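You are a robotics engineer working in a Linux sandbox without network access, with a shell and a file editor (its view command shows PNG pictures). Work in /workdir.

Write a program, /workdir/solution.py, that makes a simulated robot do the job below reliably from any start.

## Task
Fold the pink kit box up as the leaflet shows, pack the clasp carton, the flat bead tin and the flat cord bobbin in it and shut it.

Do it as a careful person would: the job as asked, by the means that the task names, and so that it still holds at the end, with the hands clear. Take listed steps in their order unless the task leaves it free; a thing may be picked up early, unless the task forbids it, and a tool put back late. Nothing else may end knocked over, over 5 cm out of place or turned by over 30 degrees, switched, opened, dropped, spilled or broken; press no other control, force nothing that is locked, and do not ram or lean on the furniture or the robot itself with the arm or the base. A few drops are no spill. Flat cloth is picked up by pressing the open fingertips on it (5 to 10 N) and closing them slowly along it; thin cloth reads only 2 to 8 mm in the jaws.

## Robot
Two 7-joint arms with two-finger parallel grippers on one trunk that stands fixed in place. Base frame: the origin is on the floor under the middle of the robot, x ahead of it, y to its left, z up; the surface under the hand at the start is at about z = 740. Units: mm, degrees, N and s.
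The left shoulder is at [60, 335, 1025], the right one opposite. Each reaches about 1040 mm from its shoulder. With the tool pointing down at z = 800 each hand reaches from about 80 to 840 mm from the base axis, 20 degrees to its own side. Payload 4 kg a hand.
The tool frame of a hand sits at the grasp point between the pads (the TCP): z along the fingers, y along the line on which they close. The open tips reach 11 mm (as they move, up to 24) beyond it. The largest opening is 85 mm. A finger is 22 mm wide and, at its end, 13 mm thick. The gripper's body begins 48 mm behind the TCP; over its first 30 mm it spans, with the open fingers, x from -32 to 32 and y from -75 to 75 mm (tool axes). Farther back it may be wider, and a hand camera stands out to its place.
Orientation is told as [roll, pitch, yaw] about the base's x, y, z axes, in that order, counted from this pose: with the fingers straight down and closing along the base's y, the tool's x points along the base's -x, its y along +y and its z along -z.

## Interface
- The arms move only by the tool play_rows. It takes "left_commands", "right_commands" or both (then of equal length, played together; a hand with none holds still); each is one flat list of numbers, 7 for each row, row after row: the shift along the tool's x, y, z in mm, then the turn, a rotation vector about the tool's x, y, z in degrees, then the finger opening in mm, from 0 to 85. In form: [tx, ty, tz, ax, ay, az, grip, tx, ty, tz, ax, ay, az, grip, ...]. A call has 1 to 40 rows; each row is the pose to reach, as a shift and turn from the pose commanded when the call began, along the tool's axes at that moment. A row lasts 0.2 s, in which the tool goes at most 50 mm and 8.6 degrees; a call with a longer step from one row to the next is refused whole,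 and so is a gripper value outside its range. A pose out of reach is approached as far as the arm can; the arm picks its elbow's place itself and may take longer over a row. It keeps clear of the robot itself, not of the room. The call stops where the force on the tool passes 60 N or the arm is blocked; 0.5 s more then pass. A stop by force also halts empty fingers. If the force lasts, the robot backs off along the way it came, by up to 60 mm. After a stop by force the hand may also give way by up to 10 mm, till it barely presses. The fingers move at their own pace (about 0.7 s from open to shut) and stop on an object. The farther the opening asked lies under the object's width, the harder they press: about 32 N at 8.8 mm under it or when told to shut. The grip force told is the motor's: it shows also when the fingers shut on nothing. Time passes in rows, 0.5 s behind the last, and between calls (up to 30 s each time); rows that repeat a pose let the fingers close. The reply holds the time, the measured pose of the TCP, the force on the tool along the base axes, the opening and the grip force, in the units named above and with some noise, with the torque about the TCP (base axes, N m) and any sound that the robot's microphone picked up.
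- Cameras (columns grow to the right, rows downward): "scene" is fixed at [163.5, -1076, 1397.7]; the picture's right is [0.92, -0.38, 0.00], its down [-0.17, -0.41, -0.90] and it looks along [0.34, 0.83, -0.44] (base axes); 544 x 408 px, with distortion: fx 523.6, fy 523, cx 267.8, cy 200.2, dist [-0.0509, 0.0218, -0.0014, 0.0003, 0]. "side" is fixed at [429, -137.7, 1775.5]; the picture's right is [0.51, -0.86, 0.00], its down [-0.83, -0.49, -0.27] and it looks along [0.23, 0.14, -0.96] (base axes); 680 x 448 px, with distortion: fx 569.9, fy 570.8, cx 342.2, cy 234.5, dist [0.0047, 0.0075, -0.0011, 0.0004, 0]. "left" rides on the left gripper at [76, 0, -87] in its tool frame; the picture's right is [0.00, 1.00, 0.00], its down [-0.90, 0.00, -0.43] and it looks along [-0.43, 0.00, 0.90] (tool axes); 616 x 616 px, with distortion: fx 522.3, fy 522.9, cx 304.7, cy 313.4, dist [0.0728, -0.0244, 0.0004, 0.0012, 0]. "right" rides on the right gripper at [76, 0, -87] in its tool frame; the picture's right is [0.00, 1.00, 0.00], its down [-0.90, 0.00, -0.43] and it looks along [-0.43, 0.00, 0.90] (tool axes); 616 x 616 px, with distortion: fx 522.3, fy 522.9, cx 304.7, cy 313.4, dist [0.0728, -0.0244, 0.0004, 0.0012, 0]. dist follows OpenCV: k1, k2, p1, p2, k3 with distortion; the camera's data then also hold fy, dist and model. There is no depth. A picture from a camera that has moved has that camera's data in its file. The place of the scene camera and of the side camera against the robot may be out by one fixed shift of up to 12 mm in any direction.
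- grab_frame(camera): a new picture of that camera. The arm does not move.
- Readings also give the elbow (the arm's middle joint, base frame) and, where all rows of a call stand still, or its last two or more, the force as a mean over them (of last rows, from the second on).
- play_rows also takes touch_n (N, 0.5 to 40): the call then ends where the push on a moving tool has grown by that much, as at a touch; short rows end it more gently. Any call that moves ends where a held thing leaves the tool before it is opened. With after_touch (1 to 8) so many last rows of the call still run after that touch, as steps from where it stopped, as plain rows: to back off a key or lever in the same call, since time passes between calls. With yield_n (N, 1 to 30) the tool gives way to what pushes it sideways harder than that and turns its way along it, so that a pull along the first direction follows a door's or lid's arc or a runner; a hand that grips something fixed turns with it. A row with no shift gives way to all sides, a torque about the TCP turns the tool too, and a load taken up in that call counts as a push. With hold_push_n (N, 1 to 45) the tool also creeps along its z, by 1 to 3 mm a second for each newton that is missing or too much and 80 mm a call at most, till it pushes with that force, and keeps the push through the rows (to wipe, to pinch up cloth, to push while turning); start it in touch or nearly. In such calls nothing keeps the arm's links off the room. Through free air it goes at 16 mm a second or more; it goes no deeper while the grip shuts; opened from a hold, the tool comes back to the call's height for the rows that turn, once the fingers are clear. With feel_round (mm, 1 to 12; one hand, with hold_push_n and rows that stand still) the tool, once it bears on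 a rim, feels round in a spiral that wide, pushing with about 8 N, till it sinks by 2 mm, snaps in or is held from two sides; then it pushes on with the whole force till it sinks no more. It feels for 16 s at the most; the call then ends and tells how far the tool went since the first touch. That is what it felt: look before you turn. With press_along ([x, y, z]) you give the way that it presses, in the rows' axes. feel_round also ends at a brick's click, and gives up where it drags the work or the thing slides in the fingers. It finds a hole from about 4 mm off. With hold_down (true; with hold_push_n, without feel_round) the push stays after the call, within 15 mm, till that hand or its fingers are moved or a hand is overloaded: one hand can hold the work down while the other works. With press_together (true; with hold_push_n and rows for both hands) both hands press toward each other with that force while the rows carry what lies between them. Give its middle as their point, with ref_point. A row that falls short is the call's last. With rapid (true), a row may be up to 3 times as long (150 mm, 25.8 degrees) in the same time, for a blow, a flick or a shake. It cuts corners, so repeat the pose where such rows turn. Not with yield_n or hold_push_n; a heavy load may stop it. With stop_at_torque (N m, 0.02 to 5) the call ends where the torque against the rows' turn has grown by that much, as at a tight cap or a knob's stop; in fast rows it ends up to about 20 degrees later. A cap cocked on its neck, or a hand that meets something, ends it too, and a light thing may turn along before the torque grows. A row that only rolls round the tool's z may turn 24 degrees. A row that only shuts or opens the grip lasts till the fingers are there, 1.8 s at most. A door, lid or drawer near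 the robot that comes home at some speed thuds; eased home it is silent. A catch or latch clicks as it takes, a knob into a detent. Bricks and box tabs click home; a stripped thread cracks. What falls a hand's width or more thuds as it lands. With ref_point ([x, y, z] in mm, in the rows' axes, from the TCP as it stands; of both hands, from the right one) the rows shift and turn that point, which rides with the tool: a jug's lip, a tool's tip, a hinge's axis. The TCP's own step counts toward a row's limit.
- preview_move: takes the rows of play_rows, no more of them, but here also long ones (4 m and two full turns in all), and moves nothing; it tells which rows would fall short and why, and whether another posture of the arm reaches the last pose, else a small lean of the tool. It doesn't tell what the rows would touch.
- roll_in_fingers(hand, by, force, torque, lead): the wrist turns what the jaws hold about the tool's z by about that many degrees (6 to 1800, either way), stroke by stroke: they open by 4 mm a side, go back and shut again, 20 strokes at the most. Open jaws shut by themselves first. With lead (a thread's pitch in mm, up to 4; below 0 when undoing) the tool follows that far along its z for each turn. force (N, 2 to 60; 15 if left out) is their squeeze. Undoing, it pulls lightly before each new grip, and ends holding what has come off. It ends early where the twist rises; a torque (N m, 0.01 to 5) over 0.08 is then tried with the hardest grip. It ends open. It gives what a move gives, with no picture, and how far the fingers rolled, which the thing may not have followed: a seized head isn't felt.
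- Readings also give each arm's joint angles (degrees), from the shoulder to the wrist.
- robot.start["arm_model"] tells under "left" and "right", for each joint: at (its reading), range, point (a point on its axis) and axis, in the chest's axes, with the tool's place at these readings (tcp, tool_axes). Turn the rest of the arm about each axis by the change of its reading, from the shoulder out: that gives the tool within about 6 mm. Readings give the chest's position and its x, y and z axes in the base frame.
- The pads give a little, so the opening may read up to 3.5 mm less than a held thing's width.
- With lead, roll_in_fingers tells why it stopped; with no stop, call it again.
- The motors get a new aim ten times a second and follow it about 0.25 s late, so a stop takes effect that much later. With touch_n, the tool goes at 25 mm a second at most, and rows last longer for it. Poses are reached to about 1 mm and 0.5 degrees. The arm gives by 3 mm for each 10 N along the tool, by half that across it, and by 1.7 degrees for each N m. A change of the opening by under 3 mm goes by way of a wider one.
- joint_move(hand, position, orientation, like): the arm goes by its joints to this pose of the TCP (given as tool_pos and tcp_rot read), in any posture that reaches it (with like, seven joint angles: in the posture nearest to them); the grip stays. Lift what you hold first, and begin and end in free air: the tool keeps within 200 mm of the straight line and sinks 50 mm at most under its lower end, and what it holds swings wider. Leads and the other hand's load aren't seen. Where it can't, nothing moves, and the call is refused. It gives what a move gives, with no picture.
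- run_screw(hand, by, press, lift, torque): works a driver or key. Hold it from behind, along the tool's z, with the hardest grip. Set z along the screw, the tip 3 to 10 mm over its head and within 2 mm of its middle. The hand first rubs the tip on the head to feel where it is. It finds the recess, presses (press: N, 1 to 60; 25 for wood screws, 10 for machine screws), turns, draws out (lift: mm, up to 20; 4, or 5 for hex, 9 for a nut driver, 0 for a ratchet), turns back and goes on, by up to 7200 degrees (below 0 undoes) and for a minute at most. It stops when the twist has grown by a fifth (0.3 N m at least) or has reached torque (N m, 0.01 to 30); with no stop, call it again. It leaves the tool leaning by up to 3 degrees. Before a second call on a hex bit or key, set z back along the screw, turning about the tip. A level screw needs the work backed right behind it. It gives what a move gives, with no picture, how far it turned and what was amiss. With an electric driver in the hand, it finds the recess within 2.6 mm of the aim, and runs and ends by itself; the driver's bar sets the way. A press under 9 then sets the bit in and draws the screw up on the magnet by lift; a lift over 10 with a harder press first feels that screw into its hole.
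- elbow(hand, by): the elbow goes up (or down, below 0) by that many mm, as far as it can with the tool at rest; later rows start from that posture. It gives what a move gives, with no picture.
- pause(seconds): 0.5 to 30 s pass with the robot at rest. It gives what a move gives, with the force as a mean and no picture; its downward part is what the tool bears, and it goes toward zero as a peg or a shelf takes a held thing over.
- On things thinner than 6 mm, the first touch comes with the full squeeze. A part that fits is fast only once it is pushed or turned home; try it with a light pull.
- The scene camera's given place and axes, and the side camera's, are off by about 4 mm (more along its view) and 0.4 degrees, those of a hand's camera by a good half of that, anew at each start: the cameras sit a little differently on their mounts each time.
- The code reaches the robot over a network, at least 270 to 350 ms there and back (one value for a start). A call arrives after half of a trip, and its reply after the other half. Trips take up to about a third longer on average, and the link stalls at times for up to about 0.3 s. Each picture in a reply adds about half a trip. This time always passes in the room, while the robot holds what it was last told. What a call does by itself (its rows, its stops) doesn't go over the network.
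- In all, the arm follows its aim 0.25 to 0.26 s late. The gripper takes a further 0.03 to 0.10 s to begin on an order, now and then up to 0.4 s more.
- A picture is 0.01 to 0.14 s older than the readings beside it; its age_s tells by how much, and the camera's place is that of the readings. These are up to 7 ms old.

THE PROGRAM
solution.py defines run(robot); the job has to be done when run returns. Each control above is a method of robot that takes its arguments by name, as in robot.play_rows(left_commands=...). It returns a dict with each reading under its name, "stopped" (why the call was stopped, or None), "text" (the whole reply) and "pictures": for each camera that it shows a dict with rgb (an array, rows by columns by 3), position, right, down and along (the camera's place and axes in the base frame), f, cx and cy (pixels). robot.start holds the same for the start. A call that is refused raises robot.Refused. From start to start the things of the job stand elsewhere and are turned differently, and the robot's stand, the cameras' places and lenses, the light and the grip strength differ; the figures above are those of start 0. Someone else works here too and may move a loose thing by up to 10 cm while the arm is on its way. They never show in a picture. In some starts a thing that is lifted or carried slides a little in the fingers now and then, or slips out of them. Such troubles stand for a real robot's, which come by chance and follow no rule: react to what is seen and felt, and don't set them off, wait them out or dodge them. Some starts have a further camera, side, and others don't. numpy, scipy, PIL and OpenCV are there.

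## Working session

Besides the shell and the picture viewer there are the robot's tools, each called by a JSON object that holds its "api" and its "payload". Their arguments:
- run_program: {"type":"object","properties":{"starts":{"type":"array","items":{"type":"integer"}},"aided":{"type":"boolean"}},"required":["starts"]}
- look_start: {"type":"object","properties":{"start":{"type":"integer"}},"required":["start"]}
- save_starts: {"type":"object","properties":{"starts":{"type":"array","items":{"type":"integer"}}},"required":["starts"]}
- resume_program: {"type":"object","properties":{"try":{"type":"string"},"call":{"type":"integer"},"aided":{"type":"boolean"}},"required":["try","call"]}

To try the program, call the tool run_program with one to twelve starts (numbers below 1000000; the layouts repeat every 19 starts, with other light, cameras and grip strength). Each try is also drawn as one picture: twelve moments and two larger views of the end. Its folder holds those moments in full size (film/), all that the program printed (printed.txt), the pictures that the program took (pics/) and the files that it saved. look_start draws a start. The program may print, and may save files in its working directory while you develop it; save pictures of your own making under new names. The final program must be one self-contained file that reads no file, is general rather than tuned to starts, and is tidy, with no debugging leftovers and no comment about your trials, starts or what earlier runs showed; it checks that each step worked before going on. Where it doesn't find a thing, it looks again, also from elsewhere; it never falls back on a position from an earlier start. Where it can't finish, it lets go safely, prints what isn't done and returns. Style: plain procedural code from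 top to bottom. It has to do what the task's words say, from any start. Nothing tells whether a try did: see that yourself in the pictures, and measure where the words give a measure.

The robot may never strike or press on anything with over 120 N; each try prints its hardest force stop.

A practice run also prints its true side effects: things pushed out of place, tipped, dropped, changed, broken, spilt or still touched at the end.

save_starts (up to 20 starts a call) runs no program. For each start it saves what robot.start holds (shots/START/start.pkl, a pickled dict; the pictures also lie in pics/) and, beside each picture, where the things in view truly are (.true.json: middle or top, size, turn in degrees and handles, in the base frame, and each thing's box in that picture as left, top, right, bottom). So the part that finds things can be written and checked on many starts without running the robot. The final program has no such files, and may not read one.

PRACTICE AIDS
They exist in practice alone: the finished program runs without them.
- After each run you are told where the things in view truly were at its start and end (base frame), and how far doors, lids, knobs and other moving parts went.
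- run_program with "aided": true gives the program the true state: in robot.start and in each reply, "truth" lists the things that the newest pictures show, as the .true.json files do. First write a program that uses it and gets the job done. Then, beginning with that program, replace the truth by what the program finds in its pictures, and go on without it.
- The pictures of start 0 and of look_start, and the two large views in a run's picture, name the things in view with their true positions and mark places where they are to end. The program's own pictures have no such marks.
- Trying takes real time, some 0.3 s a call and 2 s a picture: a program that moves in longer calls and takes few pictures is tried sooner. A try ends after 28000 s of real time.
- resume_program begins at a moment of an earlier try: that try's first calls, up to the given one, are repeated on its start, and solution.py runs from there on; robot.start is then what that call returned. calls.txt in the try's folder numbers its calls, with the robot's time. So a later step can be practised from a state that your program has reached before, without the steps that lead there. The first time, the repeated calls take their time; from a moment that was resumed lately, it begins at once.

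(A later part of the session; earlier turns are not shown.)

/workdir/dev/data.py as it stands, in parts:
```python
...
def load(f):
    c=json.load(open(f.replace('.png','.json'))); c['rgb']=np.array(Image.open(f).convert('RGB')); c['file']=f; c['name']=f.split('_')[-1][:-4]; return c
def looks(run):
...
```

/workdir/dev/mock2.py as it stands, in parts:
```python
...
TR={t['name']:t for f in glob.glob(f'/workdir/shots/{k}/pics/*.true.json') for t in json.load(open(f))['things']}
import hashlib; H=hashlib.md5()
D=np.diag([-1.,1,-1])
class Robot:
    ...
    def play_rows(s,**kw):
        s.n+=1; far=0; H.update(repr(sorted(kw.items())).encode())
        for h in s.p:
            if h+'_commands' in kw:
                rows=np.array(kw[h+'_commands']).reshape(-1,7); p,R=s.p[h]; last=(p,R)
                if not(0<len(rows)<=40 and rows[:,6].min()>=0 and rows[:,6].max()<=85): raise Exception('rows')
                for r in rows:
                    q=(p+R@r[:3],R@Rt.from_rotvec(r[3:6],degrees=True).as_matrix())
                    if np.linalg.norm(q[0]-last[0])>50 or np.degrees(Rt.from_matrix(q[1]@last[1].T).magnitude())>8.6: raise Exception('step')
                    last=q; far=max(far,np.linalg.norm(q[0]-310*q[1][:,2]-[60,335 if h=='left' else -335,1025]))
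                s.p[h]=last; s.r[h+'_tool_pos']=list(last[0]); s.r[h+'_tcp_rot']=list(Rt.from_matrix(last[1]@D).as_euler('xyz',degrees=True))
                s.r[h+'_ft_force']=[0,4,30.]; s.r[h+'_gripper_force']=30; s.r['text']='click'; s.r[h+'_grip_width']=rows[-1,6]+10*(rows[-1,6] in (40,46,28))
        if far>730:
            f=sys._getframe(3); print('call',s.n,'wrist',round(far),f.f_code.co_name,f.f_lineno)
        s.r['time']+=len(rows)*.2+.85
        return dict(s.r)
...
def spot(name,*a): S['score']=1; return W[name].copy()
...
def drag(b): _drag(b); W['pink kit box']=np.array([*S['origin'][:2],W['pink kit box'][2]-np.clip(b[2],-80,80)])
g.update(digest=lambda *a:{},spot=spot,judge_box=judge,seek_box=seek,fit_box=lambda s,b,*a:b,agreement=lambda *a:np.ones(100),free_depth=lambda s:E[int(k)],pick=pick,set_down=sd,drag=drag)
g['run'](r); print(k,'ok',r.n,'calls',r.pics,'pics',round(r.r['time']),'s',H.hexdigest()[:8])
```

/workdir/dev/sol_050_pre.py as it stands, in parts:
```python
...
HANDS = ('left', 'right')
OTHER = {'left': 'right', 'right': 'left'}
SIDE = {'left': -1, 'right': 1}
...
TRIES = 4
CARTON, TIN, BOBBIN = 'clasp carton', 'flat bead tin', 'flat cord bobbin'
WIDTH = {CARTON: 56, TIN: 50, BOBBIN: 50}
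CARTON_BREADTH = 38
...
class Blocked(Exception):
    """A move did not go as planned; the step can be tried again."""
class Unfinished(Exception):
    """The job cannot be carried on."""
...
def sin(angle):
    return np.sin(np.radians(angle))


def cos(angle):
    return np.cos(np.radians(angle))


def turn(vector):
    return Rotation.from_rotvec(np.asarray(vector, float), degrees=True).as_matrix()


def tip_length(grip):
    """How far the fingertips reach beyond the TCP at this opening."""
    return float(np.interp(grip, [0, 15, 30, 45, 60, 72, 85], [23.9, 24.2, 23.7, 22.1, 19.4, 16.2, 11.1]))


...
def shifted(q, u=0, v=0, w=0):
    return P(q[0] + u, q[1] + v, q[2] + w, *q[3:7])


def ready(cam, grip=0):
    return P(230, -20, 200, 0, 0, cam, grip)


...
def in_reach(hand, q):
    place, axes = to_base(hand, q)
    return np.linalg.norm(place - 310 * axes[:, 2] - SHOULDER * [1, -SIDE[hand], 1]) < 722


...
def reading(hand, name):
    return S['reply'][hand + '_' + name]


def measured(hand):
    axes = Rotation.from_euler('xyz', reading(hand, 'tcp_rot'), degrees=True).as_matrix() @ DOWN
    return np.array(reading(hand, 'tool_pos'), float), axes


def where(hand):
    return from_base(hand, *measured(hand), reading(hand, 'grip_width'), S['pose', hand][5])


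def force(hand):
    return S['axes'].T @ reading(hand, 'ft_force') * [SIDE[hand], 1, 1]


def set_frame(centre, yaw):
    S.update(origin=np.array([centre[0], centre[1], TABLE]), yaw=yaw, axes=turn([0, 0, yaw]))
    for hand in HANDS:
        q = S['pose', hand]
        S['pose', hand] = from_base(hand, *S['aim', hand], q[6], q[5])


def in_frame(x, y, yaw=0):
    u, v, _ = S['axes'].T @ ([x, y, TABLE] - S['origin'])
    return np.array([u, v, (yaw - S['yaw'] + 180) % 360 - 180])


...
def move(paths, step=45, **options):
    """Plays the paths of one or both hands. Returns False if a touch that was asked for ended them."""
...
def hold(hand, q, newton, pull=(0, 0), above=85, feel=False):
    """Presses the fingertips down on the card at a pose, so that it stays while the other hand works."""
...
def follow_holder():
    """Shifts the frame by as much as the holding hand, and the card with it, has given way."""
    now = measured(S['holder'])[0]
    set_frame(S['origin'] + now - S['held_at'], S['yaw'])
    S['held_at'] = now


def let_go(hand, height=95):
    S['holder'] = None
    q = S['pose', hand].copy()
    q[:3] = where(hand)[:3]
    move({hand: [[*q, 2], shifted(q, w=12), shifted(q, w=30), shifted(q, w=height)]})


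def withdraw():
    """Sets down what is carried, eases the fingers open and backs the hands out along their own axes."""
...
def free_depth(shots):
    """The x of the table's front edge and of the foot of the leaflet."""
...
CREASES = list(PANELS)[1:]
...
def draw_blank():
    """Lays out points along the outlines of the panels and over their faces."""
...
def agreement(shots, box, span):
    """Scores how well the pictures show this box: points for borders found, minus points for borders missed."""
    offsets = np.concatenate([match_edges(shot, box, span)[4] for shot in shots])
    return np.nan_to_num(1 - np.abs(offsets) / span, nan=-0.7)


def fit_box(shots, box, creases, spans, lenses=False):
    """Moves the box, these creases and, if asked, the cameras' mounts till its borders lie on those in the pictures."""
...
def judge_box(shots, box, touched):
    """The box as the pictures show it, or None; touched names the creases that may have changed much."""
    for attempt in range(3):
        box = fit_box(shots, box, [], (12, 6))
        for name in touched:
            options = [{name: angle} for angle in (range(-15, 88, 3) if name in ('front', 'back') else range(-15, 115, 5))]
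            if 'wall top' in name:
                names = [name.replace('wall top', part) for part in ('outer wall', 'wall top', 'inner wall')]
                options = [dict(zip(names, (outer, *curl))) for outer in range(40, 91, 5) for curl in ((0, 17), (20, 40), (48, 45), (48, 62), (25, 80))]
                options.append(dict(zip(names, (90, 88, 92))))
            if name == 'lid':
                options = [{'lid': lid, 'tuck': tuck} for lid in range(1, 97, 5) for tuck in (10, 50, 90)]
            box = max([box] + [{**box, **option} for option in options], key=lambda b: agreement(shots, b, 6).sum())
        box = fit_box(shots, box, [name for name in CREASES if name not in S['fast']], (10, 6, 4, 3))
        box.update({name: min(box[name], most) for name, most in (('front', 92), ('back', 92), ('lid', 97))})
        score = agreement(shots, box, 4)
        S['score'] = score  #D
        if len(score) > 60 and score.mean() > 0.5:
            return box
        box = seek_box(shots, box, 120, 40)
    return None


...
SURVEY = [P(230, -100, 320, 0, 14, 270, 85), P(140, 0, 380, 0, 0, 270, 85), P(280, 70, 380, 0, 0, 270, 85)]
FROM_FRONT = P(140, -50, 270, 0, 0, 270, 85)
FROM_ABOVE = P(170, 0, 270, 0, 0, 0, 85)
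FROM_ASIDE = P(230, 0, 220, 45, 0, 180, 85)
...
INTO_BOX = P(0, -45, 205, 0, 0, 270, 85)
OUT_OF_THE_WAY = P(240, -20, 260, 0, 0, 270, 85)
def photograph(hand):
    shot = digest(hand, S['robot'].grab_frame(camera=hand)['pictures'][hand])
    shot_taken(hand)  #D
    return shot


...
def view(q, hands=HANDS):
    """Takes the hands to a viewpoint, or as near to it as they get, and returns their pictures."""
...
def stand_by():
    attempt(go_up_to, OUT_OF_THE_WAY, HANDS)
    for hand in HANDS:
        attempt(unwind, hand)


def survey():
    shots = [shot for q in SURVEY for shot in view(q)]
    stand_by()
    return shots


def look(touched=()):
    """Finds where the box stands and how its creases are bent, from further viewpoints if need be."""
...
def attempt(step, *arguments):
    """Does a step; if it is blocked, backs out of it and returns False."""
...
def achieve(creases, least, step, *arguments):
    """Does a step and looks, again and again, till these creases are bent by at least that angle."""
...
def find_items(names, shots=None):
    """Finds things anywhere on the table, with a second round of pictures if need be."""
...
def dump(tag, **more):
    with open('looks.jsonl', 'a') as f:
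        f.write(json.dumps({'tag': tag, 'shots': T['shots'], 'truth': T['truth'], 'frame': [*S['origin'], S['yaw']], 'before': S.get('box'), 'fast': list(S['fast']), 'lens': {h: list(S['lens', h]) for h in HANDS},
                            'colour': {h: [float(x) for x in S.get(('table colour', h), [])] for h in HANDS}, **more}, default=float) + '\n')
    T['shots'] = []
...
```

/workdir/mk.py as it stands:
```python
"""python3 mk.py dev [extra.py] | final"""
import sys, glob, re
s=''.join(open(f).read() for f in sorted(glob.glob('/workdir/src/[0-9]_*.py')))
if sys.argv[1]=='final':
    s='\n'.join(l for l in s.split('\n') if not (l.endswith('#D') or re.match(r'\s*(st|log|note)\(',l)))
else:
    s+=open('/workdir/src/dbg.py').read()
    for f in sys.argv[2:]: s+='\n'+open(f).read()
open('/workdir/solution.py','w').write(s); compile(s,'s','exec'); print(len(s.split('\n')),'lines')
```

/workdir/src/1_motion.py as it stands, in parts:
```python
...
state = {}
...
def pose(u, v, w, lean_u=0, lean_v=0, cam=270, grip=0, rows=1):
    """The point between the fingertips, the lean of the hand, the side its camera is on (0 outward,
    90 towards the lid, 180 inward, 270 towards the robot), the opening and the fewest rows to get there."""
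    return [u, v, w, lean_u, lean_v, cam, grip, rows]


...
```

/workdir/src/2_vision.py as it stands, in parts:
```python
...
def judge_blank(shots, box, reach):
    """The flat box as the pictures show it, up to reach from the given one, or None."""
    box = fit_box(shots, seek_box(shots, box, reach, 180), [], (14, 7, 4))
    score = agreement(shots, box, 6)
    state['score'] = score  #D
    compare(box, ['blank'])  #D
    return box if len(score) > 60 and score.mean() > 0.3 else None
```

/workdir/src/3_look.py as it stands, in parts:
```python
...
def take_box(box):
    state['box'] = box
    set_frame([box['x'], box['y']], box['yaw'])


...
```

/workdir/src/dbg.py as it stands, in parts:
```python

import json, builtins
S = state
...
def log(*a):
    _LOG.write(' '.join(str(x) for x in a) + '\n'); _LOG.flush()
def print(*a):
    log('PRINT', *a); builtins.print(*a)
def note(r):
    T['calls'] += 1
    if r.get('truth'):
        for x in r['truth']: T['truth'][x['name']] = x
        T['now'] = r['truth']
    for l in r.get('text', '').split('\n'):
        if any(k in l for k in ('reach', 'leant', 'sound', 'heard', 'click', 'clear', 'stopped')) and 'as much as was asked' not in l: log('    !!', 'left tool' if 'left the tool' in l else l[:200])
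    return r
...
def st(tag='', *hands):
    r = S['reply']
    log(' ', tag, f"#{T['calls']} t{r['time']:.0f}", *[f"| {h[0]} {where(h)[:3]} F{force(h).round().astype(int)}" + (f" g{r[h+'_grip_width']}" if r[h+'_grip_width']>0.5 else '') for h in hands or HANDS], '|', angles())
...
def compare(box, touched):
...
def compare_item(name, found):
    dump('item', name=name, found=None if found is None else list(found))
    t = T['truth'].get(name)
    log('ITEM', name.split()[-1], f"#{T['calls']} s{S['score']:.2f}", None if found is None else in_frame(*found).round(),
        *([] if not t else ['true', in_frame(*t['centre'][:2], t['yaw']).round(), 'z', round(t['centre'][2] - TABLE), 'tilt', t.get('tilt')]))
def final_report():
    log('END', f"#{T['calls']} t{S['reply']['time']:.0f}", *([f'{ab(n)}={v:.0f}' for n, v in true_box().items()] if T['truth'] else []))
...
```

```bash
cd /workdir && cat > src/4_fold.py <<'E'


# ---------------------------------------------------------------- holding the box

ON_FLAP = pose(172, 0, 3, 15, 0, 0, 80)
ON_RIM = pose(96.5, 0, 68.5, 21, 0, 0, 72)
ON_FLOOR = pose(0, -24, 4.9, 0, -10, 270, 72)
OVER_FLOOR = [shifted(ON_FLOOR, v=-26, w=150), shifted(ON_FLOOR, v=-14, w=85)]


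def hold_rim(hand):
    move({hand: [ready(0, 72), pose(200, -10, 160, 20, 0, 0, 72)]})
    hold(hand, ON_RIM, 24, (-3, 0))
    st('rim', hand)


def hold_floor(hand):
    move({hand: [ready(270, 72), pose(180, -70, 170, 0, -10, 270, 72), *OVER_FLOOR]})
    hold(hand, ON_FLOOR, 25, above=40, feel=True)
    st('floor', hand)


def leave_floor(hand):
    let_go(hand, 30)
    move({hand: [*OVER_FLOOR[::-1], pose(220, -60, 170, 0, -10, 270, 72)]})


# ---------------------------------------------------------------- front wall, back wall and ears
# The card springs back, so each crease is bent well beyond the angle at which it is to stay.

def lift_edge(hand, edge, newton, top, stride):
    """Lifts a panel off the table by pushing a fingertip against its edge; returns how deep it pushes.

    edge(angle, push) is the pose at that edge with the panel raised by the angle."""
    for extra, depth in ((0, 0.8), (3, 0), (-2, -0.4)):
        low = -1.0
        move({hand: [edge(0, -5, height=low, rows=2), 2]})
        low += np.clip(force(hand)[2] / 2.2 - where(hand)[2] - depth, -3, 3)
        st('  tip', hand)
        push, felt = -1.0, 0
        while felt < 3.5:
            push += 3
            if push > 12:
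                raise Blocked('the edge of the card was not felt')
            move({hand: [edge(0, push, height=low, rows=2), 2]})
            felt = np.hypot(*force(hand)[:2])
            st('  feel %.1f' % push, hand)
        push += (newton + extra - felt) / 2.2
        move({hand: [edge(0, push, height=low, rows=2), 1]})
        st('  push %.1f' % push, hand)
        move({hand: [edge(a, push, height=low if a < 7 else -1) for a in range(stride, top + 1, stride)]})
        st('lift1', hand)
        if np.linalg.norm(force(hand)) > 2.5:
            return push
        move({hand: [edge(top, -12), edge(12, -9), edge(0, -7, height=5)]})
    raise Blocked('the edge of the card slid off the finger')


def front_edge(angle, push, drop=0, height=-1.0, rows=1):
    r = 68.3 - push
    v, w = -65 - r * cos(angle) - 1.5 * sin(angle), max(r * sin(angle) - drop, 0) + height
    return pose(42, v, w, np.interp(angle, [45, 100], [0, 35]), 0, 270, rows=rows)


def on_front(angle):
    return pose(50, -65 - 56 * cos(angle) - 1.5 * sin(angle), 6.1 + 56 * sin(angle) - 1.5 * cos(angle), 35, 0, 270)


def raise_front(hand):
    """Lifts the front wall by its edge, takes it anew higher up the finger and presses it over."""
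    other = OTHER[hand]
    move({hand: [ready(270), pose(150, -130, 150), front_edge(0, -9, height=70), front_edge(0, -8, height=5)],
          other: [ready(90, 85), pose(120, 60, 150, 0, 0, 90, 85)]})
    hold(other, pose(12, 40, 3, 0, 4, 90, 85), 32, (0, -5))
    st('F held')
    if state['box']['front'] < 12:
        push = lift_edge(hand, front_edge, 15, 42, 3)
        follow_holder()
        move({hand: [front_edge(30, push - 3), front_edge(20, -8)]})
    move({hand: [front_edge(0, -8, height=1), 1, front_edge(11, 6, 12, 1, 3),
                 *[front_edge(a, 6, 12, 1) for a in range(14, 46, 3)]]})
    st('F 45')
    move({hand: [front_edge(a, 3, 12, 1) for a in range(50, 91, 5)] + [on_front(a) for a in range(95, 157, 6)] + [20]})
    st('F pressed')
    move({hand: [on_front(a) for a in range(145, 60, -15)] + [pose(150, -130, 120, 20)]})
    let_go(other, 150)


def wing_edge(angle, push, height=-1.0, rows=1):
    slant = np.degrees(np.arctan(0.376 * cos(angle)))
    r = 160 - push * 1.07
    u, v = 102 + 11 * sin(slant), 54 + 11 * cos(slant) + r * cos(angle)
    return pose(u, v, r * sin(angle) + height, 0, 0, 270 - slant, rows=rows)


def under_lid(angle, u=66):
    w = 1.5 + 195 * sin(angle) - 21 * cos(min(angle, 90)) + 8 * sin(max(angle - 90, 0))
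    return pose(u, 54 + 195 * cos(angle) + 9 * sin(angle), max(11, w), 60, -6 * max(cos(angle), 0), 180)


def on_back(angle, r=58, u=0, lean=0):
    w = 1.5 + r * sin(angle) - 1.5 * cos(angle) + 11 * sin(lean)
    return pose(u, 61.5 + r * cos(angle) + 1.5 * sin(angle), w, lean, 0, 180)


def lift_back(hand):
    """Lifts the lid by the edge of its wing, gets a finger under it and swings it up with the back wall."""
    other = OTHER[hand]
    move({hand: [ready(260), pose(230, 200, 150, 0, 0, 260)],
          other: [ready(270, 85), pose(20, -20, 160, 0, -10, 270, 85)]})
    hold(other, pose(0, -12, 3, 0, -12, 270, 85), 28, (0, 3))
    st('held')
    if state['box']['back'] < 10:
        move({hand: [wing_edge(0, -7, 60), wing_edge(0, -7, 5)]})
        push = lift_edge(hand, wing_edge, 11, 46, 2)
        way_down = [wing_edge(a, push) for a in (38, 30, 22)]
        move({hand: [*way_down, wing_edge(16, -10), pose(120, 256, 45, 20, -6, 200)]}, step=20)
    else:
        move({hand: [pose(180, 256, 60, 30, -6, 200), under_lid(0, 160)]})
    move({hand: [under_lid(0, 110), 1, under_lid(0, 70), 1]}, step=20)
    st('under', hand)
    move({hand: [under_lid(a) for a in range(5, 101, 5)]})
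    st('100', hand)
    move({hand: [under_lid(a) for a in range(96, 25, -10)] + [under_lid(26, 180), pose(230, 180, 180, 40, 0, 180)]})
    let_go(other, 150)


def crease_back(hand):
    """Swings the lid over the box, slides down to the back wall and presses that over."""
    other = OTHER[hand]
    move({hand: [ready(180), pose(230, 180, 180, 40, 0, 180), under_lid(20, 180)], other: [ready(0, 80)]})
    hold(other, ON_FLAP, 30)
    st('flap')
    move({hand: [*[under_lid(a) for a in range(20, 131, 10)],
                 on_back(128, 160, 40, 30), on_back(128, 120, 20, 10), on_back(128),
                 *[on_back(a) for a in range(135, 156, 4)], 25]})
    st('pressed')
    move({hand: [on_back(140), on_back(125), on_back(120, 120, 20, 10), on_back(115, 160, 40, 30),
                 *[under_lid(a) for a in range(110, 60, -10)], under_lid(70, 130), pose(220, 60, 200, 30, 0, 200)]})
    let_go(other)


# Each point: how far out from the ear's crease, how far in from its wall, height, lean, opening and rows.
EAR_REACH = [(120, -34, 70, 50, 45), (70, -34, 25, 58, 45), (40, -34, 16, 58, 45)]
EAR_START = [(42, -4, 16, 58, 45, 4), (38, 16, 16, 58, 45, 3), (20, 28, 16, 58, 45, 3)]
EAR_SWEEP = [(45, 2, 24, 62, 45, 2), (48, 2, 39, 74, 45), (24, 24, 39, 74, 45, 3), (5, 27, 39, 74, 45, 2),
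             (-6, 27, 39, 74, 45, 2), (-8, 27, 39, 74, 30), (-8, 27, 39, 74, 30), (-24, 24, 39, 74, 26, 3)]
EAR_PINCH = [(-28, 11, 39, 74, 13, 4), (-28, 11, 39, 74, 13, 12)]
EAR_LEAVE = [(-22, 26, 39, 74, 29, 3), (10, 27, 39, 74, 29, 3), (100, 20, 60, 60, 45), (100, 20, 60, 60, 45)]


def at_ear(end, out, inward, w, lean, grip, rows=1):
    return pose(90 + out, end * (57 - inward + grip / 2), w, lean, 0, 180, grip, rows)


def fold_ears(hand):
    """Sweeps each ear on this side inward and pinches it against its wall."""
    other = OTHER[hand]
    move({hand: [ready(180, 45)], other: [ready(0, 80)]})
    hold(other, ON_FLAP, 30)
    for end, name in ((-1, ' front ear'), (1, ' back ear')):
        if state['box'][hand + name] < 70:
            move({hand: [pose(250, end * 80, 170, 45, 0, 180, 45)] + [at_ear(end, *point) for point in EAR_REACH]})
            for path in (EAR_START, EAR_SWEEP, EAR_PINCH, EAR_LEAVE):
                move({hand: [at_ear(end, *point) for point in path]})
                st('ear', hand)
    let_go(other)


# ---------------------------------------------------------------- side walls
# From here on a hand over the box leans towards the robot, so that its wrist passes the standing lid.

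def flap_end(angle, push, height=-1.0, rows=1):
    r = 69.3 - push
    return pose(176.7 + r * cos(angle), 0, r * sin(angle) + height, 0, 0, 0, rows=rows)


def under_flap(angle):
    r = np.interp(angle, [2, 20, 45, 70], [137, 125, 114, 108])
    w = 1.5 + r * sin(angle) - 1.5 * cos(angle) - 4.6 + 6 * (angle < 4)
    return pose(93 + r * cos(angle) + 1.5 * sin(angle) + 10, -5, w, 25, 0, 0)


def raise_side(hand):
    """Lifts a side flap by its end, gets a finger under it and stands it up."""
    other = OTHER[hand]
    over_base = pose(0, -10, 150, 0, -10, 270, 60)
    move({hand: [ready(0), pose(260, -20, 130, 0, 0, 0), flap_end(0, -9, 70), flap_end(0, -7, 5)],
          other: [ready(270, 60), pose(100, -30, 180, 0, -10, 270, 60), over_base]})
    hold(other, pose(0, 3, 4.9, 0, -10, 270, 60), 25, (-3, 0))
    st('S held')
    if state['box'][hand + ' outer wall'] < 8:
        push = lift_edge(hand, flap_end, 9, 48, 3)
        move({hand: [flap_end(36, push - 2.5), flap_end(24, -8)]})
    move({hand: [pose(252, -5, 7, 25, 0, 0), 1] + [under_flap(a) for a in range(2, 30, 2)]})
    st('S 30', hand)
    move({hand: [under_flap(a) for a in range(30, 99, 4)] + [12]})
    st('S 94', hand)
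    move({hand: [*[under_flap(a) for a in range(86, 20, -10)],
                 pose(260, -10, 70, 20, 0, 0), pose(260, -20, 170, 0, 0, 0)]})
    let_go(other, 85)
    move({other: [over_base, pose(120, -40, 200, 0, 0, 270, 60)]})


def inner_finger(u, w, lean=20, grip=60, rows=1):
    half = grip / 2 + 4
    return pose(u + half * cos(lean), -5, w - half * sin(lean), lean, -5, 270, grip, rows)


def over_wall(angle, r, rows=1):
    """The inner finger on the inner wall, r from its crease, with that wall turned in by the angle from upright."""
    top = np.clip(angle - 35, 0, 90)
    lean = np.interp(angle, [0, 90, 140], [20, 12, 0])
    out = 1.5 + 4 * abs(cos(angle + lean))
    u = 93 - 6.5 * sin(top) - r * sin(angle) + out * cos(angle)
    w = 71 + 6.5 * cos(top) + r * cos(angle) + out * sin(angle)
    grip = (np.interp(angle, [0, 90, 140], [160, 125, 95.5]) - u - 4) / cos(lean)
    return inner_finger(u, w, lean, min(grip, 60), rows)


def at_wall(u, w, grip=0, rows=1):
    return pose(u, -5, w, 0, -5, 270, grip, rows)


def astride_wall(grip, w, rows=2):
    return at_wall(min(95.5 - grip / 2, 89.7), w, grip, rows)


def lock_side(hand):
    """Pinches the inner wall against the outer one and strokes it down till its tabs click into their slots."""
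    state['clicks'] = 0
    for harder in range(7):
        move({hand: [astride_wall(20, 27), astride_wall(15, 26), astride_wall(max(3.5 - harder, 0), 26), 4]})
        st('pinch %.0f' % reading(hand, 'gripper_force'), hand)
        if reading(hand, 'grip_width') < 11.5:
            move({hand: [astride_wall(7, 26, 1), 3, astride_wall(7, 19), astride_wall(7, 12), 4]})
        st('lock %.0f' % reading(hand, 'gripper_force'), hand)
        if state['clicks']:
            state['clicked'].add(hand)
            break
    move({hand: [astride_wall(12, 22), astride_wall(24, 30)]})


def move_alike(hands, path, step=45):
    move(dict.fromkeys(hands, path), step)


def roll_sides(hands):
    """Rolls the inner walls over the ears and locks them; two hands keep the box in place between them."""
    holder = OTHER[hands[0]] if len(hands) == 1 else None
    if holder:
        hold_rim(holder)
    move_alike(hands, [ready(270, 60), inner_finger(215, 160), inner_finger(215, 95)])
    st('R start')
    move_alike(hands, [inner_finger(180, 100), inner_finger(140, 116), inner_finger(101, 120), over_wall(0, 18)], 10)
    st('R up')
    move_alike(hands, [over_wall(a, 17) for a in range(10, 81, 10)] + [1])
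    st('R 80')
    move_alike(hands, [over_wall(a, 17) for a in range(90, 131, 10)] + [3])
    st('R 130')
    move_alike(hands, [over_wall(a, r, 2) for a, r in ((128, 26), (132, 36), (140, 46), (150, 47), (160, 47))] + [1])
    st('R 160')
    for hand in hands:
        lock_side(hand)
    if state['clicked'].issuperset(hands):
        move_alike(hands, [at_wall(90, 30, 28), 2, at_wall(90, 87, 28, 4), 2])
        st('risen')
        move_alike(hands, [at_wall(89, 87), 3, at_wall(89, 74), at_wall(88.5, 63, rows=5), 3])
        st('press top')
        move_alike(hands, [at_wall(89, 93, rows=4), 1, pose(200, -40, 150, rows=5)])
    else:
        # A wall that is not locked would hook a rising finger, so the hands go back the way they came.
        move_alike(hands, [over_wall(a, 47) for a in range(150, 20, -15)] + [inner_finger(90, 150), ready(270, 60)])
    if holder:
        let_go(holder, 60)


# ---------------------------------------------------------------- wings, tuck flap and lid

def at_wing(out, inward, grip, rows=1):
    return pose(82 + out, 65 - inward + grip / 2, 122, 75, 0, 180, grip, rows)


def fold_wing(hand):
    """Sweeps the wing on this side inward and pinches it against the lid."""
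    move({hand: [ready(200, 45)], OTHER[hand]: [ready(270, 72)]})
    hold_floor(OTHER[hand])
    move({hand: [pose(240, 0, 170, 40, 0, 200, 45), at_wing(110, -32, 45), at_wing(48, -32, 45)]})
    move({hand: [at_wing(48, 0, 45), at_wing(40, 24, 45), at_wing(22, 38, 45)]}, step=8)
    st('wing 1')
    move({hand: [at_wing(3, 38, 45), at_wing(-6, 37, 45), at_wing(-8, 37, 40), at_wing(-26, 30, 32)]}, step=8)
    st('wing 2')
    move({hand: [at_wing(-26, 20, 22, 2), at_wing(-26, 9.5, 10.5, 3), 8]})
    st('wing 3', hand)
    move({hand: [at_wing(-26, 30, 32, 3), at_wing(-10, 37, 40, 2), at_wing(25, 37, 40, 3), at_wing(110, 20, 45),
                 pose(240, 0, 190, 30, 0, 180, 45)]})
    leave_floor(OTHER[hand])


def at_tuck(angle, grip, u=62, rows=1):
    return pose(u, 69 - 36 * sin(angle), 174.5 + 36 * cos(angle), 90, 0, angle, grip, rows)


def crease_tuck(hand):
    """Grips the tuck flap from the side and rolls it forward about its crease."""
    hold_floor(OTHER[hand])
    back, lid = state['box']['back'], state['box']['lid']
    astride = [shifted(at_tuck(0, 60, u), v=69 * cos(back) + 141 * cos(back + lid) - 15) for u in (170, 62)]
    move({hand: [pose(240, 20, 230, 20, 0, 0, 60), pose(220, 60, 220, 60, 0, 0, 60), *astride, 1,
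                 at_tuck(0, 0, rows=4), 2]})
    st('tuck grip')
    move({hand: [at_tuck(a, 0) for a in range(5, 96, 5)] + [3]})
    st('tuck roll')
    move({hand: [*[at_tuck(a, 0) for a in range(90, 49, -8)], at_tuck(50, 25), 2, at_tuck(50, 25, 170),
                 pose(240, 30, 230, 20, 0, 20, 45)]})
    leave_floor(OTHER[hand])


def front_finger(v, w, lean=0, rows=1):
    return pose(0, v + 29 * cos(lean), w - 29 * sin(lean), 0, lean, 0, 58, rows)


def on_tuck(lid, tuck, reach=42):
    """The front finger on the tuck flap, so far from its crease; the lid's angle counts from upright."""
    hinge = np.interp(lid, [-6, 15], [61, 58.5])
    v = hinge - 105 * sin(lid) - reach * sin(lid + tuck) + 1.5 * cos(lid + tuck)
    w = 70.3 + 105 * cos(lid) + reach * cos(lid + tuck) + 1.5 * sin(lid + tuck)
    return front_finger(v, w, np.interp(lid, [38, 57, 65], [0, -14, -20]))


def tuck_in(hand):
    """One finger bends the tuck flap and leads it in behind the front wall; the other pushes the lid after it."""
    hold_rim(OTHER[hand])
    lid, tuck = state['box']['back'] + state['box']['lid'] - 90, state['box']['tuck']
    bent = min(lid + 3, 46)
    first = on_tuck(lid, tuck, 50)
    move({hand: [pose(220, 20, 260, 0, 0, 0, 58), shifted(first, w=260 - first[2]), shifted(first, w=16), 1]})
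    move({hand: [on_tuck(*x) for x in np.linspace([lid, tuck, 50], [bent, 105, 42], 9)] + [1]})
    st('tuck down')
    move({hand: [on_tuck(a, 106) for a in np.arange(bent, 48, 4)]})
    st('lid 46')
    for bend in (108, 114, 120):
        if force(OTHER[hand])[2] < 10:
            raise Blocked('the holding hand slid off the side wall')
        move({hand: [on_tuck(a, bend) for a in (49, 52, 54, 56, 58, 60, 62, 63)] + [2]})
        st('lid 63')
        if force(hand)[2] < 7 and force(hand)[1] > -4.5:
            break
        move({hand: [on_tuck(a, bend) for a in (58, 53, 48)]})
    else:
        raise Blocked('the tuck flap did not pass behind the front wall')
    move({hand: [front_finger(-54, 74, -19), front_finger(-56, 73, -15), front_finger(-57, 73, -10), 1]})
    st('guide')
    move({hand: [front_finger(-58, 73, -5), front_finger(-60, 72), front_finger(-66, 70),
                 front_finger(-70, 65, rows=3), 5]})
    st('lid shut')
    move({hand: [front_finger(-70, w) for w in (75, 85, 105)] + [3]}, step=5)
    st('lid free', hand)
    let_go(OTHER[hand], 60)


def on_lid(w, rows=1):
    return pose(0, -36, w, cam=0, rows=rows)


def before_front(v, w, rows=1):
    return pose(28, v, w, 0, -10, 0, rows=rows)


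def press_square(hand):
    """Presses the lid home and the front wall upright."""
    hold_rim(OTHER[hand])
    move({hand: [ready(0), on_lid(160), on_lid(100), on_lid(61, 8), 5]})
    st('press', hand)
    move({hand: [on_lid(90, 4), before_front(-82, 90), 1, before_front(-82, 59, 2), 1]})
    move({hand: [before_front(-60, 59, 8), 4]})
    st('front')
    move({hand: [before_front(-80, 59, 3), before_front(-80, 130)]})
    st('front free', hand)
    let_go(OTHER[hand], 60)
E
cat > src/5_items.py <<'E'


# ---------------------------------------------------------------- picking and placing

def at_item(u, v, height, cam, lean, width, grip, rows=1):
    """The pose that holds a thing of this width with its bottom at that height."""
    back = tip_length(width) - tip_length(grip)
    u, v = u + back * sin(lean) * cos(cam), v + back * sin(lean) * sin(cam)
    w = height + 2.6 + 11 * abs(sin(lean)) + back * cos(lean)
    return pose(u, v, w, lean * cos(cam), lean * sin(cam), cam, grip, rows)


def item_at(name):
    return in_frame(*state['item', name])


def hand_for(name):
    return 'right' if item_at(name)[0] > 0 else 'left'


def grasp_plan(name, hand, lengthwise):
    """Place, side of the camera, lean and the width between the fingers for gripping a thing."""
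    u, v, yaw = item_at(name) * [SIDE[hand], 1, 1]
    cam, lean, width, way = 270, 12, WIDTH[name], 1
    if name == CARTON:
        cam, lean = (SIDE[hand] * (yaw + 90) - 90) % 180 + 90, 0
        if not lengthwise and 135 < cam < 225:
            cam, width = cam % 180 + 90, CARTON_BREADTH
        way = 1 if cam > 180 else -1
    while abs(lean) < 30 and not all(in_reach(hand, at_item(u, v, h, cam, lean, width, 80)) for h in (0, 80)):
        lean += 3 * way
    return u, v, cam, lean, width


def holding(hand, width):
    return abs(reading(hand, 'grip_width') - width + 1) < 5 and reading(hand, 'gripper_force') > 8


def pick(name, hand, lengthwise):
    """Looks at a thing from close above, grips it and returns how it is held."""
    u, v, cam, lean, width = grasp_plan(name, hand, lengthwise)
    move({hand: [ready(cam, 80)]})
    for _ in range(6):
        move({hand: [at_item(u, v, 80, cam, lean, width, 80), 2]})
        found = spot(name, [photograph(hand)], state['item', name])
        compare_item(name, found)  #D
        if found is None:
            raise Blocked(f'the {name} is no longer where it was')
        state['item', name], before = found, (u, v, cam)
        u, v, cam, lean, width = grasp_plan(name, hand, lengthwise)
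        if np.hypot(u - before[0], v - before[1]) > 25 or abs(cam - before[2]) > 30:
            continue
        high, low, around = [at_item(u, v, height, cam, lean, width, width + 24) for height in (80, 24, 0)]
        move({hand: [high, low, 1]})
        if move({hand: [around]}, step=8, touch_n=8):
            move({hand: [at_item(u, v, 0, cam, lean, width, width - 10), 3]})
            st('grip %.0f' % reading(hand, 'gripper_force'), hand)
            if holding(hand, width):
                state['carrier'] = hand
                return u, v, cam, lean, width
            move({hand: [shifted(around, w=2), 3]})
        move({hand: [shifted(low, w=16)]})
    raise Blocked(f'the {name} could not be gripped')


def carry(hand, width, path):
    move({hand: path + [1]}, step=30)
    st('carried', hand)
    if not holding(hand, width):
        raise Blocked('the thing slipped out of the fingers')


def set_down(hand, u, v, floor, cam, lean, width, gap):
    """Lowers the thing till it rests, opens the fingers by gap and draws them up past it; returns its height."""
    move({hand: [at_item(u, v, floor - 3, cam, lean, width, width - 10, 3)]}, touch_n=4)
    st('set', hand)
    state['carrier'] = None
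    height = max(floor, where(hand)[2] - at_item(u, v, 0, cam, lean, width, width)[2]) + 0.5
    free = at_item(u, v, height, cam, lean, width, width + gap)
    move({hand: [free, 3, shifted(free, w=11), shifted(free, w=22)]})
    return height


def park(name, hand, place):
    """Carries a thing, low over the table, to a place beside the work."""
    u, v, cam, lean, width = pick(name, hand, False)
    end = 180 if width == CARTON_BREADTH else cam
    points = (u, v, 26, cam), (*place, 26, end), (*place, 8, end)
    carry(hand, width, [at_item(*point, lean, width, width - 10) for point in points])
    set_down(hand, *place, 0, end, lean, width, 24)
    move({hand: [at_item(*place, 80, end, lean, width, 80), 1]})


def pack(name, hand):
    """Puts a thing in the box: the carton crosswise at the front, the round ones side by side behind it."""
    u, v, cam, lean, width = pick(name, hand, True)
    taken = [item_at(other)[0] * SIDE[hand] for other in state['packed'] if other != CARTON]
    slant, place, entry = 0, (0, -27), -27
    if name != CARTON:
        slant, place, entry = 12, (-17 if taken and taken[0] > 0 else 17, 24), 10
    lifted = [at_item(u, v, height, cam, lean, width, width - 10) for height in (30, 50)]
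    across = [at_item(*point, 270, slant, width, width - 10)
              for point in ((260, -10, 60), (200, -10, 92), (place[0], entry, 92), (*place, 28), (*place, 7))]
    carry(hand, width, lifted + across[:3])
    move({hand: across[3:]}, touch_n=4)
    st('in box', hand)
    u, v = np.array(place) + state['pose', hand][:2] - across[4][:2]
    height = set_down(hand, u, v, 3, 270, slant, width, 10)
    if name != CARTON and not taken and height < 8:
        # The hand is too wide to set it down in the corner, so the shut fingers shove it there.
        move({hand: [pose(10, v - 3, 36, 0, -12, 270, width + 10), pose(-22, v, 34, 0, -12), 2,
                     pose(-22, v, 9, 0, -12), 1]})
        move({hand: [pose(19, v, 9, 0, -12)]}, touch_n=8)
        st('shoved', hand)
        move({hand: [pose(12, v, 12, 0, -12), pose(10, v, 40, 0, -12)]})
    q = state['pose', hand]
    move({hand: [pose(q[0], entry - slant / 3, 100, 0, -slant, 270, q[6]), INTO_BOX]})


def in_box(name):
    u, v, _ = item_at(name)
    return abs(u) < 75 and abs(v) < 45


def pack_item(name):
    """Packs a thing and looks for it in the box, till it is seen there."""
    for _ in range(TRIES + 2):
        hand = hand_for(name)
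        attempt(pack, name, hand)
        found = spot(name, view(INTO_BOX, [hand]), state['origin'], 110, 19)
        compare_item(name, found)  #D
        look()
        if found is not None:
            state['item', name] = found
        if not in_box(name):
            find_items([name], survey(SURVEY))
        if in_box(name):
            state['packed'].append(name)
            return
    raise Unfinished(f'the {name} could not be packed')


# ---------------------------------------------------------------- making room and laying the blank square

# Areas in the frame of the box, each as half its width and its ends along v.
WORK_AREAS = (300, -60, 60), (265, -175, 175), (185, 0, 310)
BLANK_AREAS = (238, -55, 55), (142, -123, 205), (84, 0, 290)


def distance_to(u, v, areas):
    return min(np.hypot(max(abs(u) - half, 0), max(near - v, v - far, 0)) for half, near, far in areas)


def blank_at():
    return in_frame(*[state['box'][name] for name in ('x', 'y', 'yaw')])


def room_at(point):
    """How far a point lies from where the hands will work and from where the blank will slide and swing."""
    room, blank = distance_to(*point, WORK_AREAS), blank_at()
    for t in np.linspace(0, 2, 41):
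        u, v = turn([0, 0, -blank[2] * min(2 - t, 1)])[:2, :2] @ (point - blank[:2] * max(1 - t, 0))
        room = min(room, distance_to(u, v, BLANK_AREAS))
    return room


def well_placed(name):
    """Whether a thing lies out of the way and within easy reach."""
    lean = grasp_plan(name, hand_for(name), True)[3]
    return room_at(item_at(name)[:2]) > 47 and lean == (0 if name == CARTON else 12)


def parking_place(name, hand):
    others = [item_at(other)[:2] for other in ITEMS if other != name]
    places = np.mgrid[250:451:10, 20:261:10].reshape(2, -1).T
    for u, v in sorted(places, key=lambda place: np.hypot(place[0] - 330, place[1] - 130)):
        point = np.array([SIDE[hand] * u, v])
        free = all(np.linalg.norm(point - other) > 100 for other in others) and room_at(point) > 58
        if free and in_reach(hand, at_item(u, v + 15, 80, 270, 0, 50, 80)):
            return u, v
    raise Unfinished(f'there is no room for the {name} beside the box')


def make_room():
    """Moves the things that lie in the way of the folding, or far off, to places beside it."""
    for name in ITEMS:
        for _ in range(TRIES):
            if well_placed(name):
                break
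            hand = hand_for(name)
            attempt(park, name, hand, parking_place(name, hand))
            found = spot(name, [photograph(hand)], measured(hand)[0])
            compare_item(name, found)  #D
            if found is None:
                find_items([name], survey(SURVEY))
            else:
                state['item', name] = found


def drag(blank):
    """Presses on the far side wall, slides the blank to the middle of the frame and swings it towards square."""
    wall = blank[2] + (180 if blank[2] < 0 else 0)
    hand = 'right' if blank[0] + 128 * cos(wall) > 0 else 'left'
    first = 90 + SIDE[hand] * (wall - 90)
    swing = -SIDE[hand] * np.clip(blank[2], -52, 52)
    # The card creeps under the fingertips, so they turn further than it has to.
    spin = 1.55 * swing
    cam = first + (180 if max(first, first + spin) < 100 else 0)
    centre = blank[:2] * [SIDE[hand], 1]
    start = pose(*(centre + [128 * cos(first), 128 * sin(first)]), 3, 0, 0, cam, 78)
    move({hand: [shifted(start, w=100)], OTHER[hand]: [shifted(OUT_OF_THE_WAY, u=110)]})
    hold(hand, start, 16, above=30)
    pressed = np.append(state['pose', hand] - start[:7], 0)
    beyond = -centre * min(0.3, 0.04 + 5 / max(np.hypot(*centre), 1))
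    arc = []
    for t in np.linspace(0, 1, int(abs(spin) / 3) + 2):
        u, v = beyond + [128 * cos(first + t * swing), 128 * sin(first + t * swing)]
        arc.append(pose(u, v, 3, 0, 0, cam + t * spin, 78) + pressed)
    move({hand: arc + [1]}, step=12)
    st('dragged', hand)
    let_go(hand, 100)


def square_blank():
    """Slides the blank to the frame and turns it so that its lid points away from the robot."""
    for _ in range(10):
        shots = view(FROM_FRONT)
        centred = {**state['box'], 'x': state['origin'][0], 'y': state['origin'][1]}
        box = judge_blank(shots, centred, 192) or judge_blank(shots + survey(SURVEY), state['box'], 264)
        if not box:
            raise Unfinished('the flat box could not be made out')
        state['box'] = box
        log('blank', blank_at())
        if all(np.abs(blank_at()) < [20, 8, 3.5]):
            # Seen from three sides, the flat blank also tells how the cameras sit on their mounts.
            take_box(box)
            shots += view(FROM_ASIDE) + view(FROM_ABOVE)
            take_box(fit_box(shots, fit_box(shots, box, [], (8, 4)), [], (8, 4, 3), mounts=True))
            state['score'] = agreement(shots, state['box'], 4)  #D
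            compare(state['box'], ['calib'])  #D
            stand_by()
            return
        attempt(drag, blank_at())
    raise Unfinished('the flat box could not be laid square')
E
cat > src/6_main.py <<'E'


# ---------------------------------------------------------------- the job

def begin(robot):
    state.clear()
    state.update(robot=robot,
                 reply=robot.start,  # the newest readings
                 holder=None,  # the hand that presses the card down
                 carrier=None,  # the hand that carries a thing
                 clicks=0,  # clicks heard lately
                 clicked=set(),  # the sides whose tabs have clicked home
                 settled={'tuck'},  # the creases that are not measured anew
                 packed=[])
    note(robot.start)
    draw_blank()
    for hand in HANDS:
        grip = np.clip(reading(hand, 'grip_width'), 0, 85)
        state['pose', hand] = pose(0, 0, 0, cam=135 + reading(hand, 'joint angles')[6], grip=grip)
        state['aim', hand] = measured(hand)
        state['mount', hand] = np.zeros(6)
        state['table colour', hand] = None
    set_frame([500, 0], -90)


def lay_out():
    """Finds everything, clears a place for the work and lays the flat box there."""
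    shots = survey(SURVEY)
    flat = {'x': 500, 'y': 0, 'yaw': 0, **dict.fromkeys(CREASES, 0)}
    state['box'] = judge_blank(shots, flat, 264) or judge_blank(survey([FROM_FRONT, FROM_ABOVE]), flat, 360)
    if not state['box']:
        raise Unfinished('the flat box was not found')
    edge, leaflet = free_depth(shots)
    find_items(ITEMS, shots)
    # The blank juts out over the table's edge or lies well behind it, or the finger that lifts it would catch there.
    x = np.clip(470, edge + 61, edge + 102) if edge > 330 else np.clip(leaflet - 310, edge + 140, 470)
    set_frame([x, 20], -90)
    log('frame', edge, leaflet, state['origin'])
    make_room()
    square_blank()


def lock_walls():
    """Rolls the side walls till each has clicked home and is seen to stay upright."""
    for tries in range(TRIES + 1):
        upright = {hand for hand in HANDS if state['box'][hand + ' outer wall'] > 78}
        state['clicked'] &= upright
        # A click may go unheard, so a wall that has been rolled twice and stays upright counts as locked.
        hands = [hand for hand in HANDS if hand not in (state['clicked'] if tries < 2 else upright)]
        if not hands:
            break
        if tries == TRIES:
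            raise Unfinished('the side walls would not lock')
        attempt(roll_sides, hands)
        look([hand + ' wall top' for hand in hands])
    locked = {'outer wall': 90, 'wall top': 87, 'inner wall': 93, 'front ear': 90, 'back ear': 90}
    for hand in HANDS:
        for part, angle in locked.items():
            state['box'][hand + ' ' + part] = angle
            state['settled'].add(hand + ' ' + part)


def fold_up():
    achieve(['front'], 76, raise_front, 'left')
    achieve(['back'], 32, lift_back, 'left')
    achieve(['back'], 76, crease_back, 'left')
    for hand in HANDS:
        ears = [hand + ' front ear', hand + ' back ear']
        achieve(ears, 70, fold_ears, hand)
        state['settled'].update(ears)
    for hand in HANDS[::-1]:
        achieve([hand + ' outer wall'], 35, raise_side, hand)
    lock_walls()


def shut():
    state['settled'].remove('tuck')
    achieve(['tuck'], 30, crease_tuck, 'right')
    for hand in HANDS[::-1]:
        achieve([hand + ' wing'], 80, fold_wing, hand)
        state['settled'].add(hand + ' wing')
    achieve(['lid'], 70, tuck_in, 'left')
    for _ in range(TRIES):
        pressed = attempt(press_square, 'left')
        look(['lid'])
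        if pressed and state['box']['back'] + state['box']['lid'] > 174:
            return
    raise Unfinished('the lid would not stay down')


def run(robot):
    begin(robot)
    left_to_do = ['folding the box up', *[f'packing the {name}' for name in ITEMS], 'shutting the box']
    try:
        lay_out()
        fold_up()
        left_to_do.pop(0)
        for name in ITEMS:
            pack_item(name)
            left_to_do.pop(0)
        shut()
        print('Done: the box is folded, packed and shut.')
    except (Blocked, Unfinished) as trouble:
        withdraw()
        print(f"Stopped, because {trouble}. Not done: {', '.join(left_to_do)}.")
    final_report()  #D
E
sed -i "s/^import json, builtins/import json, builtins\nS = state/; s/S\['fast'\]/S['settled']/; s/S\['lens', h\]/S['mount', h]/; s/S.get(('table colour', h), \[\])/S['table colour', h] or []/" src/dbg.py
python3 mk.py dev; for k in 0 1 2 7 15; do SOL=/workdir/dev/sol_050_pre.py python3 dev/mock2.py $k 2>&1 | tail -1;  python3 dev/mock2.py $k 2>&1 | tail -1; done; awk 'length>120 {print FILENAME": "FNR": "length}' src/[0-9]*.py
```

```text
1549 lines
0 ok 337 calls 90 pics 1028 s b32562be
TypeError: <lambda>() got an unexpected keyword argument 'mounts'
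1 ok 347 calls 92 pics 1039 s e004bd36
TypeError: <lambda>() got an unexpected keyword argument 'mounts'
2 ok 347 calls 92 pics 1034 s cfcceb75
TypeError: <lambda>() got an unexpected keyword argument 'mounts'
7 ok 348 calls 92 pics 1038 s e30ca694
TypeError: <lambda>() got an unexpected keyword argument 'mounts'
15 ok 347 calls 92 pics 1053 s fb205981
TypeError: <lambda>() got an unexpected keyword argument 'mounts'
```

```bash
cd /workdir && sed -i "s/fit_box=lambda s,b,\*a:b/fit_box=lambda s,b,*a,**k:b/; s/H.update(repr(sorted(kw.items())).encode())/H.update(repr([(k,np.round(v,2)+0.) for k,v in sorted(kw.items())]).encode()); ALL.append(kw)/; s/^import hashlib; H=hashlib.md5()/import hashlib; H=hashlib.md5(); ALL=[]/" dev/mock2.py && echo "pickle.dump(ALL,open('/tmp/all_%s.pkl'%('old' if 'SOL' in os.environ else 'new'),'wb'))" >> dev/mock2.py
for k in 0 1 2 7 15; do SOL=/workdir/dev/sol_050_pre.py python3 dev/mock2.py $k 2>&1 | tail -1;  python3 dev/mock2.py $k 2>&1 | tail -1; python3 - <<'E'
import pickle,numpy as np
a,b=[pickle.load(open(f'/tmp/all_{x}.pkl','rb')) for x in('old','new')]
m=0
for i,(x,y) in enumerate(zip(a,b)):
    if x.keys()!=y.keys() or any(np.shape(x[k])!=np.shape(y[k]) for k in x): print('diff at',i); break
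    m=max(m,*[np.abs(np.array(x[k])-y[k]).max() for k in x])
print('max diff',m)
E
done; cat dev/data.py; sed -n 40,100p dev/v2.py
```

```text
0 ok 337 calls 90 pics 1028 s db5c5a67
0 ok 337 calls 90 pics 1028 s db5c5a67
max diff 0
1 ok 347 calls 92 pics 1039 s df43d270
1 ok 347 calls 92 pics 1039 s df43d270
max diff 0
2 ok 347 calls 92 pics 1034 s ca983d6f
2 ok 347 calls 92 pics 1034 s ca983d6f
max diff 0
7 ok 348 calls 92 pics 1038 s 82ee6fd7
7 ok 348 calls 92 pics 1038 s 82ee6fd7
max diff 0
15 ok 347 calls 92 pics 1053 s 2401d773
15 ok 347 calls 92 pics 1053 s 2401d773
max diff 0
import json, glob, os, numpy as np
from PIL import Image
def load(f):
    c=json.load(open(f.replace('.png','.json'))); c['rgb']=np.array(Image.open(f).convert('RGB')); c['file']=f; c['name']=f.split('_')[-1][:-4]; return c
def looks(run):
    files=[f for f in sorted(glob.glob(run+'/pics/*.png'),key=lambda f:int(os.path.basename(f).split('_')[0])) if not os.path.basename(f).startswith('000')]
    L=[json.loads(l) for l in open(run+'/looks.jsonl')]; i=0
    for l in L:
        l['files']=[]
        for s in l['shots']:
            while not files[i].endswith(s.split('_')[1]+'.png'): i+=1
            l['files'].append(files[i]); i+=1
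        l['hand files']=[f for f in l['files'] if f.endswith(('left.png','right.png'))]
    return L
```

```bash
cd /workdir && cat > dev/v3.py <<'E'
import sys,time; sys.path.insert(0,'/workdir/dev')
from data import *
def env(d):
    g={'compare':lambda b,t:b}; exec(''.join(open(f'/workdir/{d}/{n}.py').read() for n in ('1_motion','2_vision')),g); g['draw_blank'](); return g
o,n=env('src_old'),env('src')
def setup(g,l):
    S=g.get('state') or g['S']; S['fast']=S['settled']=set(l['fast'])
    for h in g['HANDS']: S['lens',h]=S['mount',h]=np.array(l['lens'][h]); S['table colour',h]=l['colour'][h]
    return [g['digest'](c['name'],c) for c in map(load,l['hand files'])]
for run in sys.argv[1:]:
    worst=0;k=0
    for l in looks(run):
        if not l['hand files']: continue
        if l['tag']=='look' and 'blank' not in l['touched']:
            if 'calib' in l['touched']: r=[g['fit_box'](setup(g,l),l['before'],[],(8,4,3),True) for g in (o,n)]
            else: r=[g['judge_box'](setup(g,l),l['before'],l['touched']) for g in (o,n)]
            if r[0] is None: assert r[1] is None; continue
            worst=max(worst,*[abs(r[0][x]-r[1][x]) for x in r[0]]); k+=1
        elif l['tag']=='item' and l['found']:
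            r=[g['spot'](l['name'],setup(g,l),l['found']) for g in (o,n)]; worst=max(worst,np.abs(r[0]-r[1]).max()); k+=1
    print(run,k,worst)
E
time python3 dev/v3.py runs/049_start57 runs/049_start65; python3 mk.py dev
```

```text
runs/049_start57 25 0
runs/049_start65 27 0
1549 lines
real	2m1.750s
user	1m58.700s
sys	0m3.004s
```

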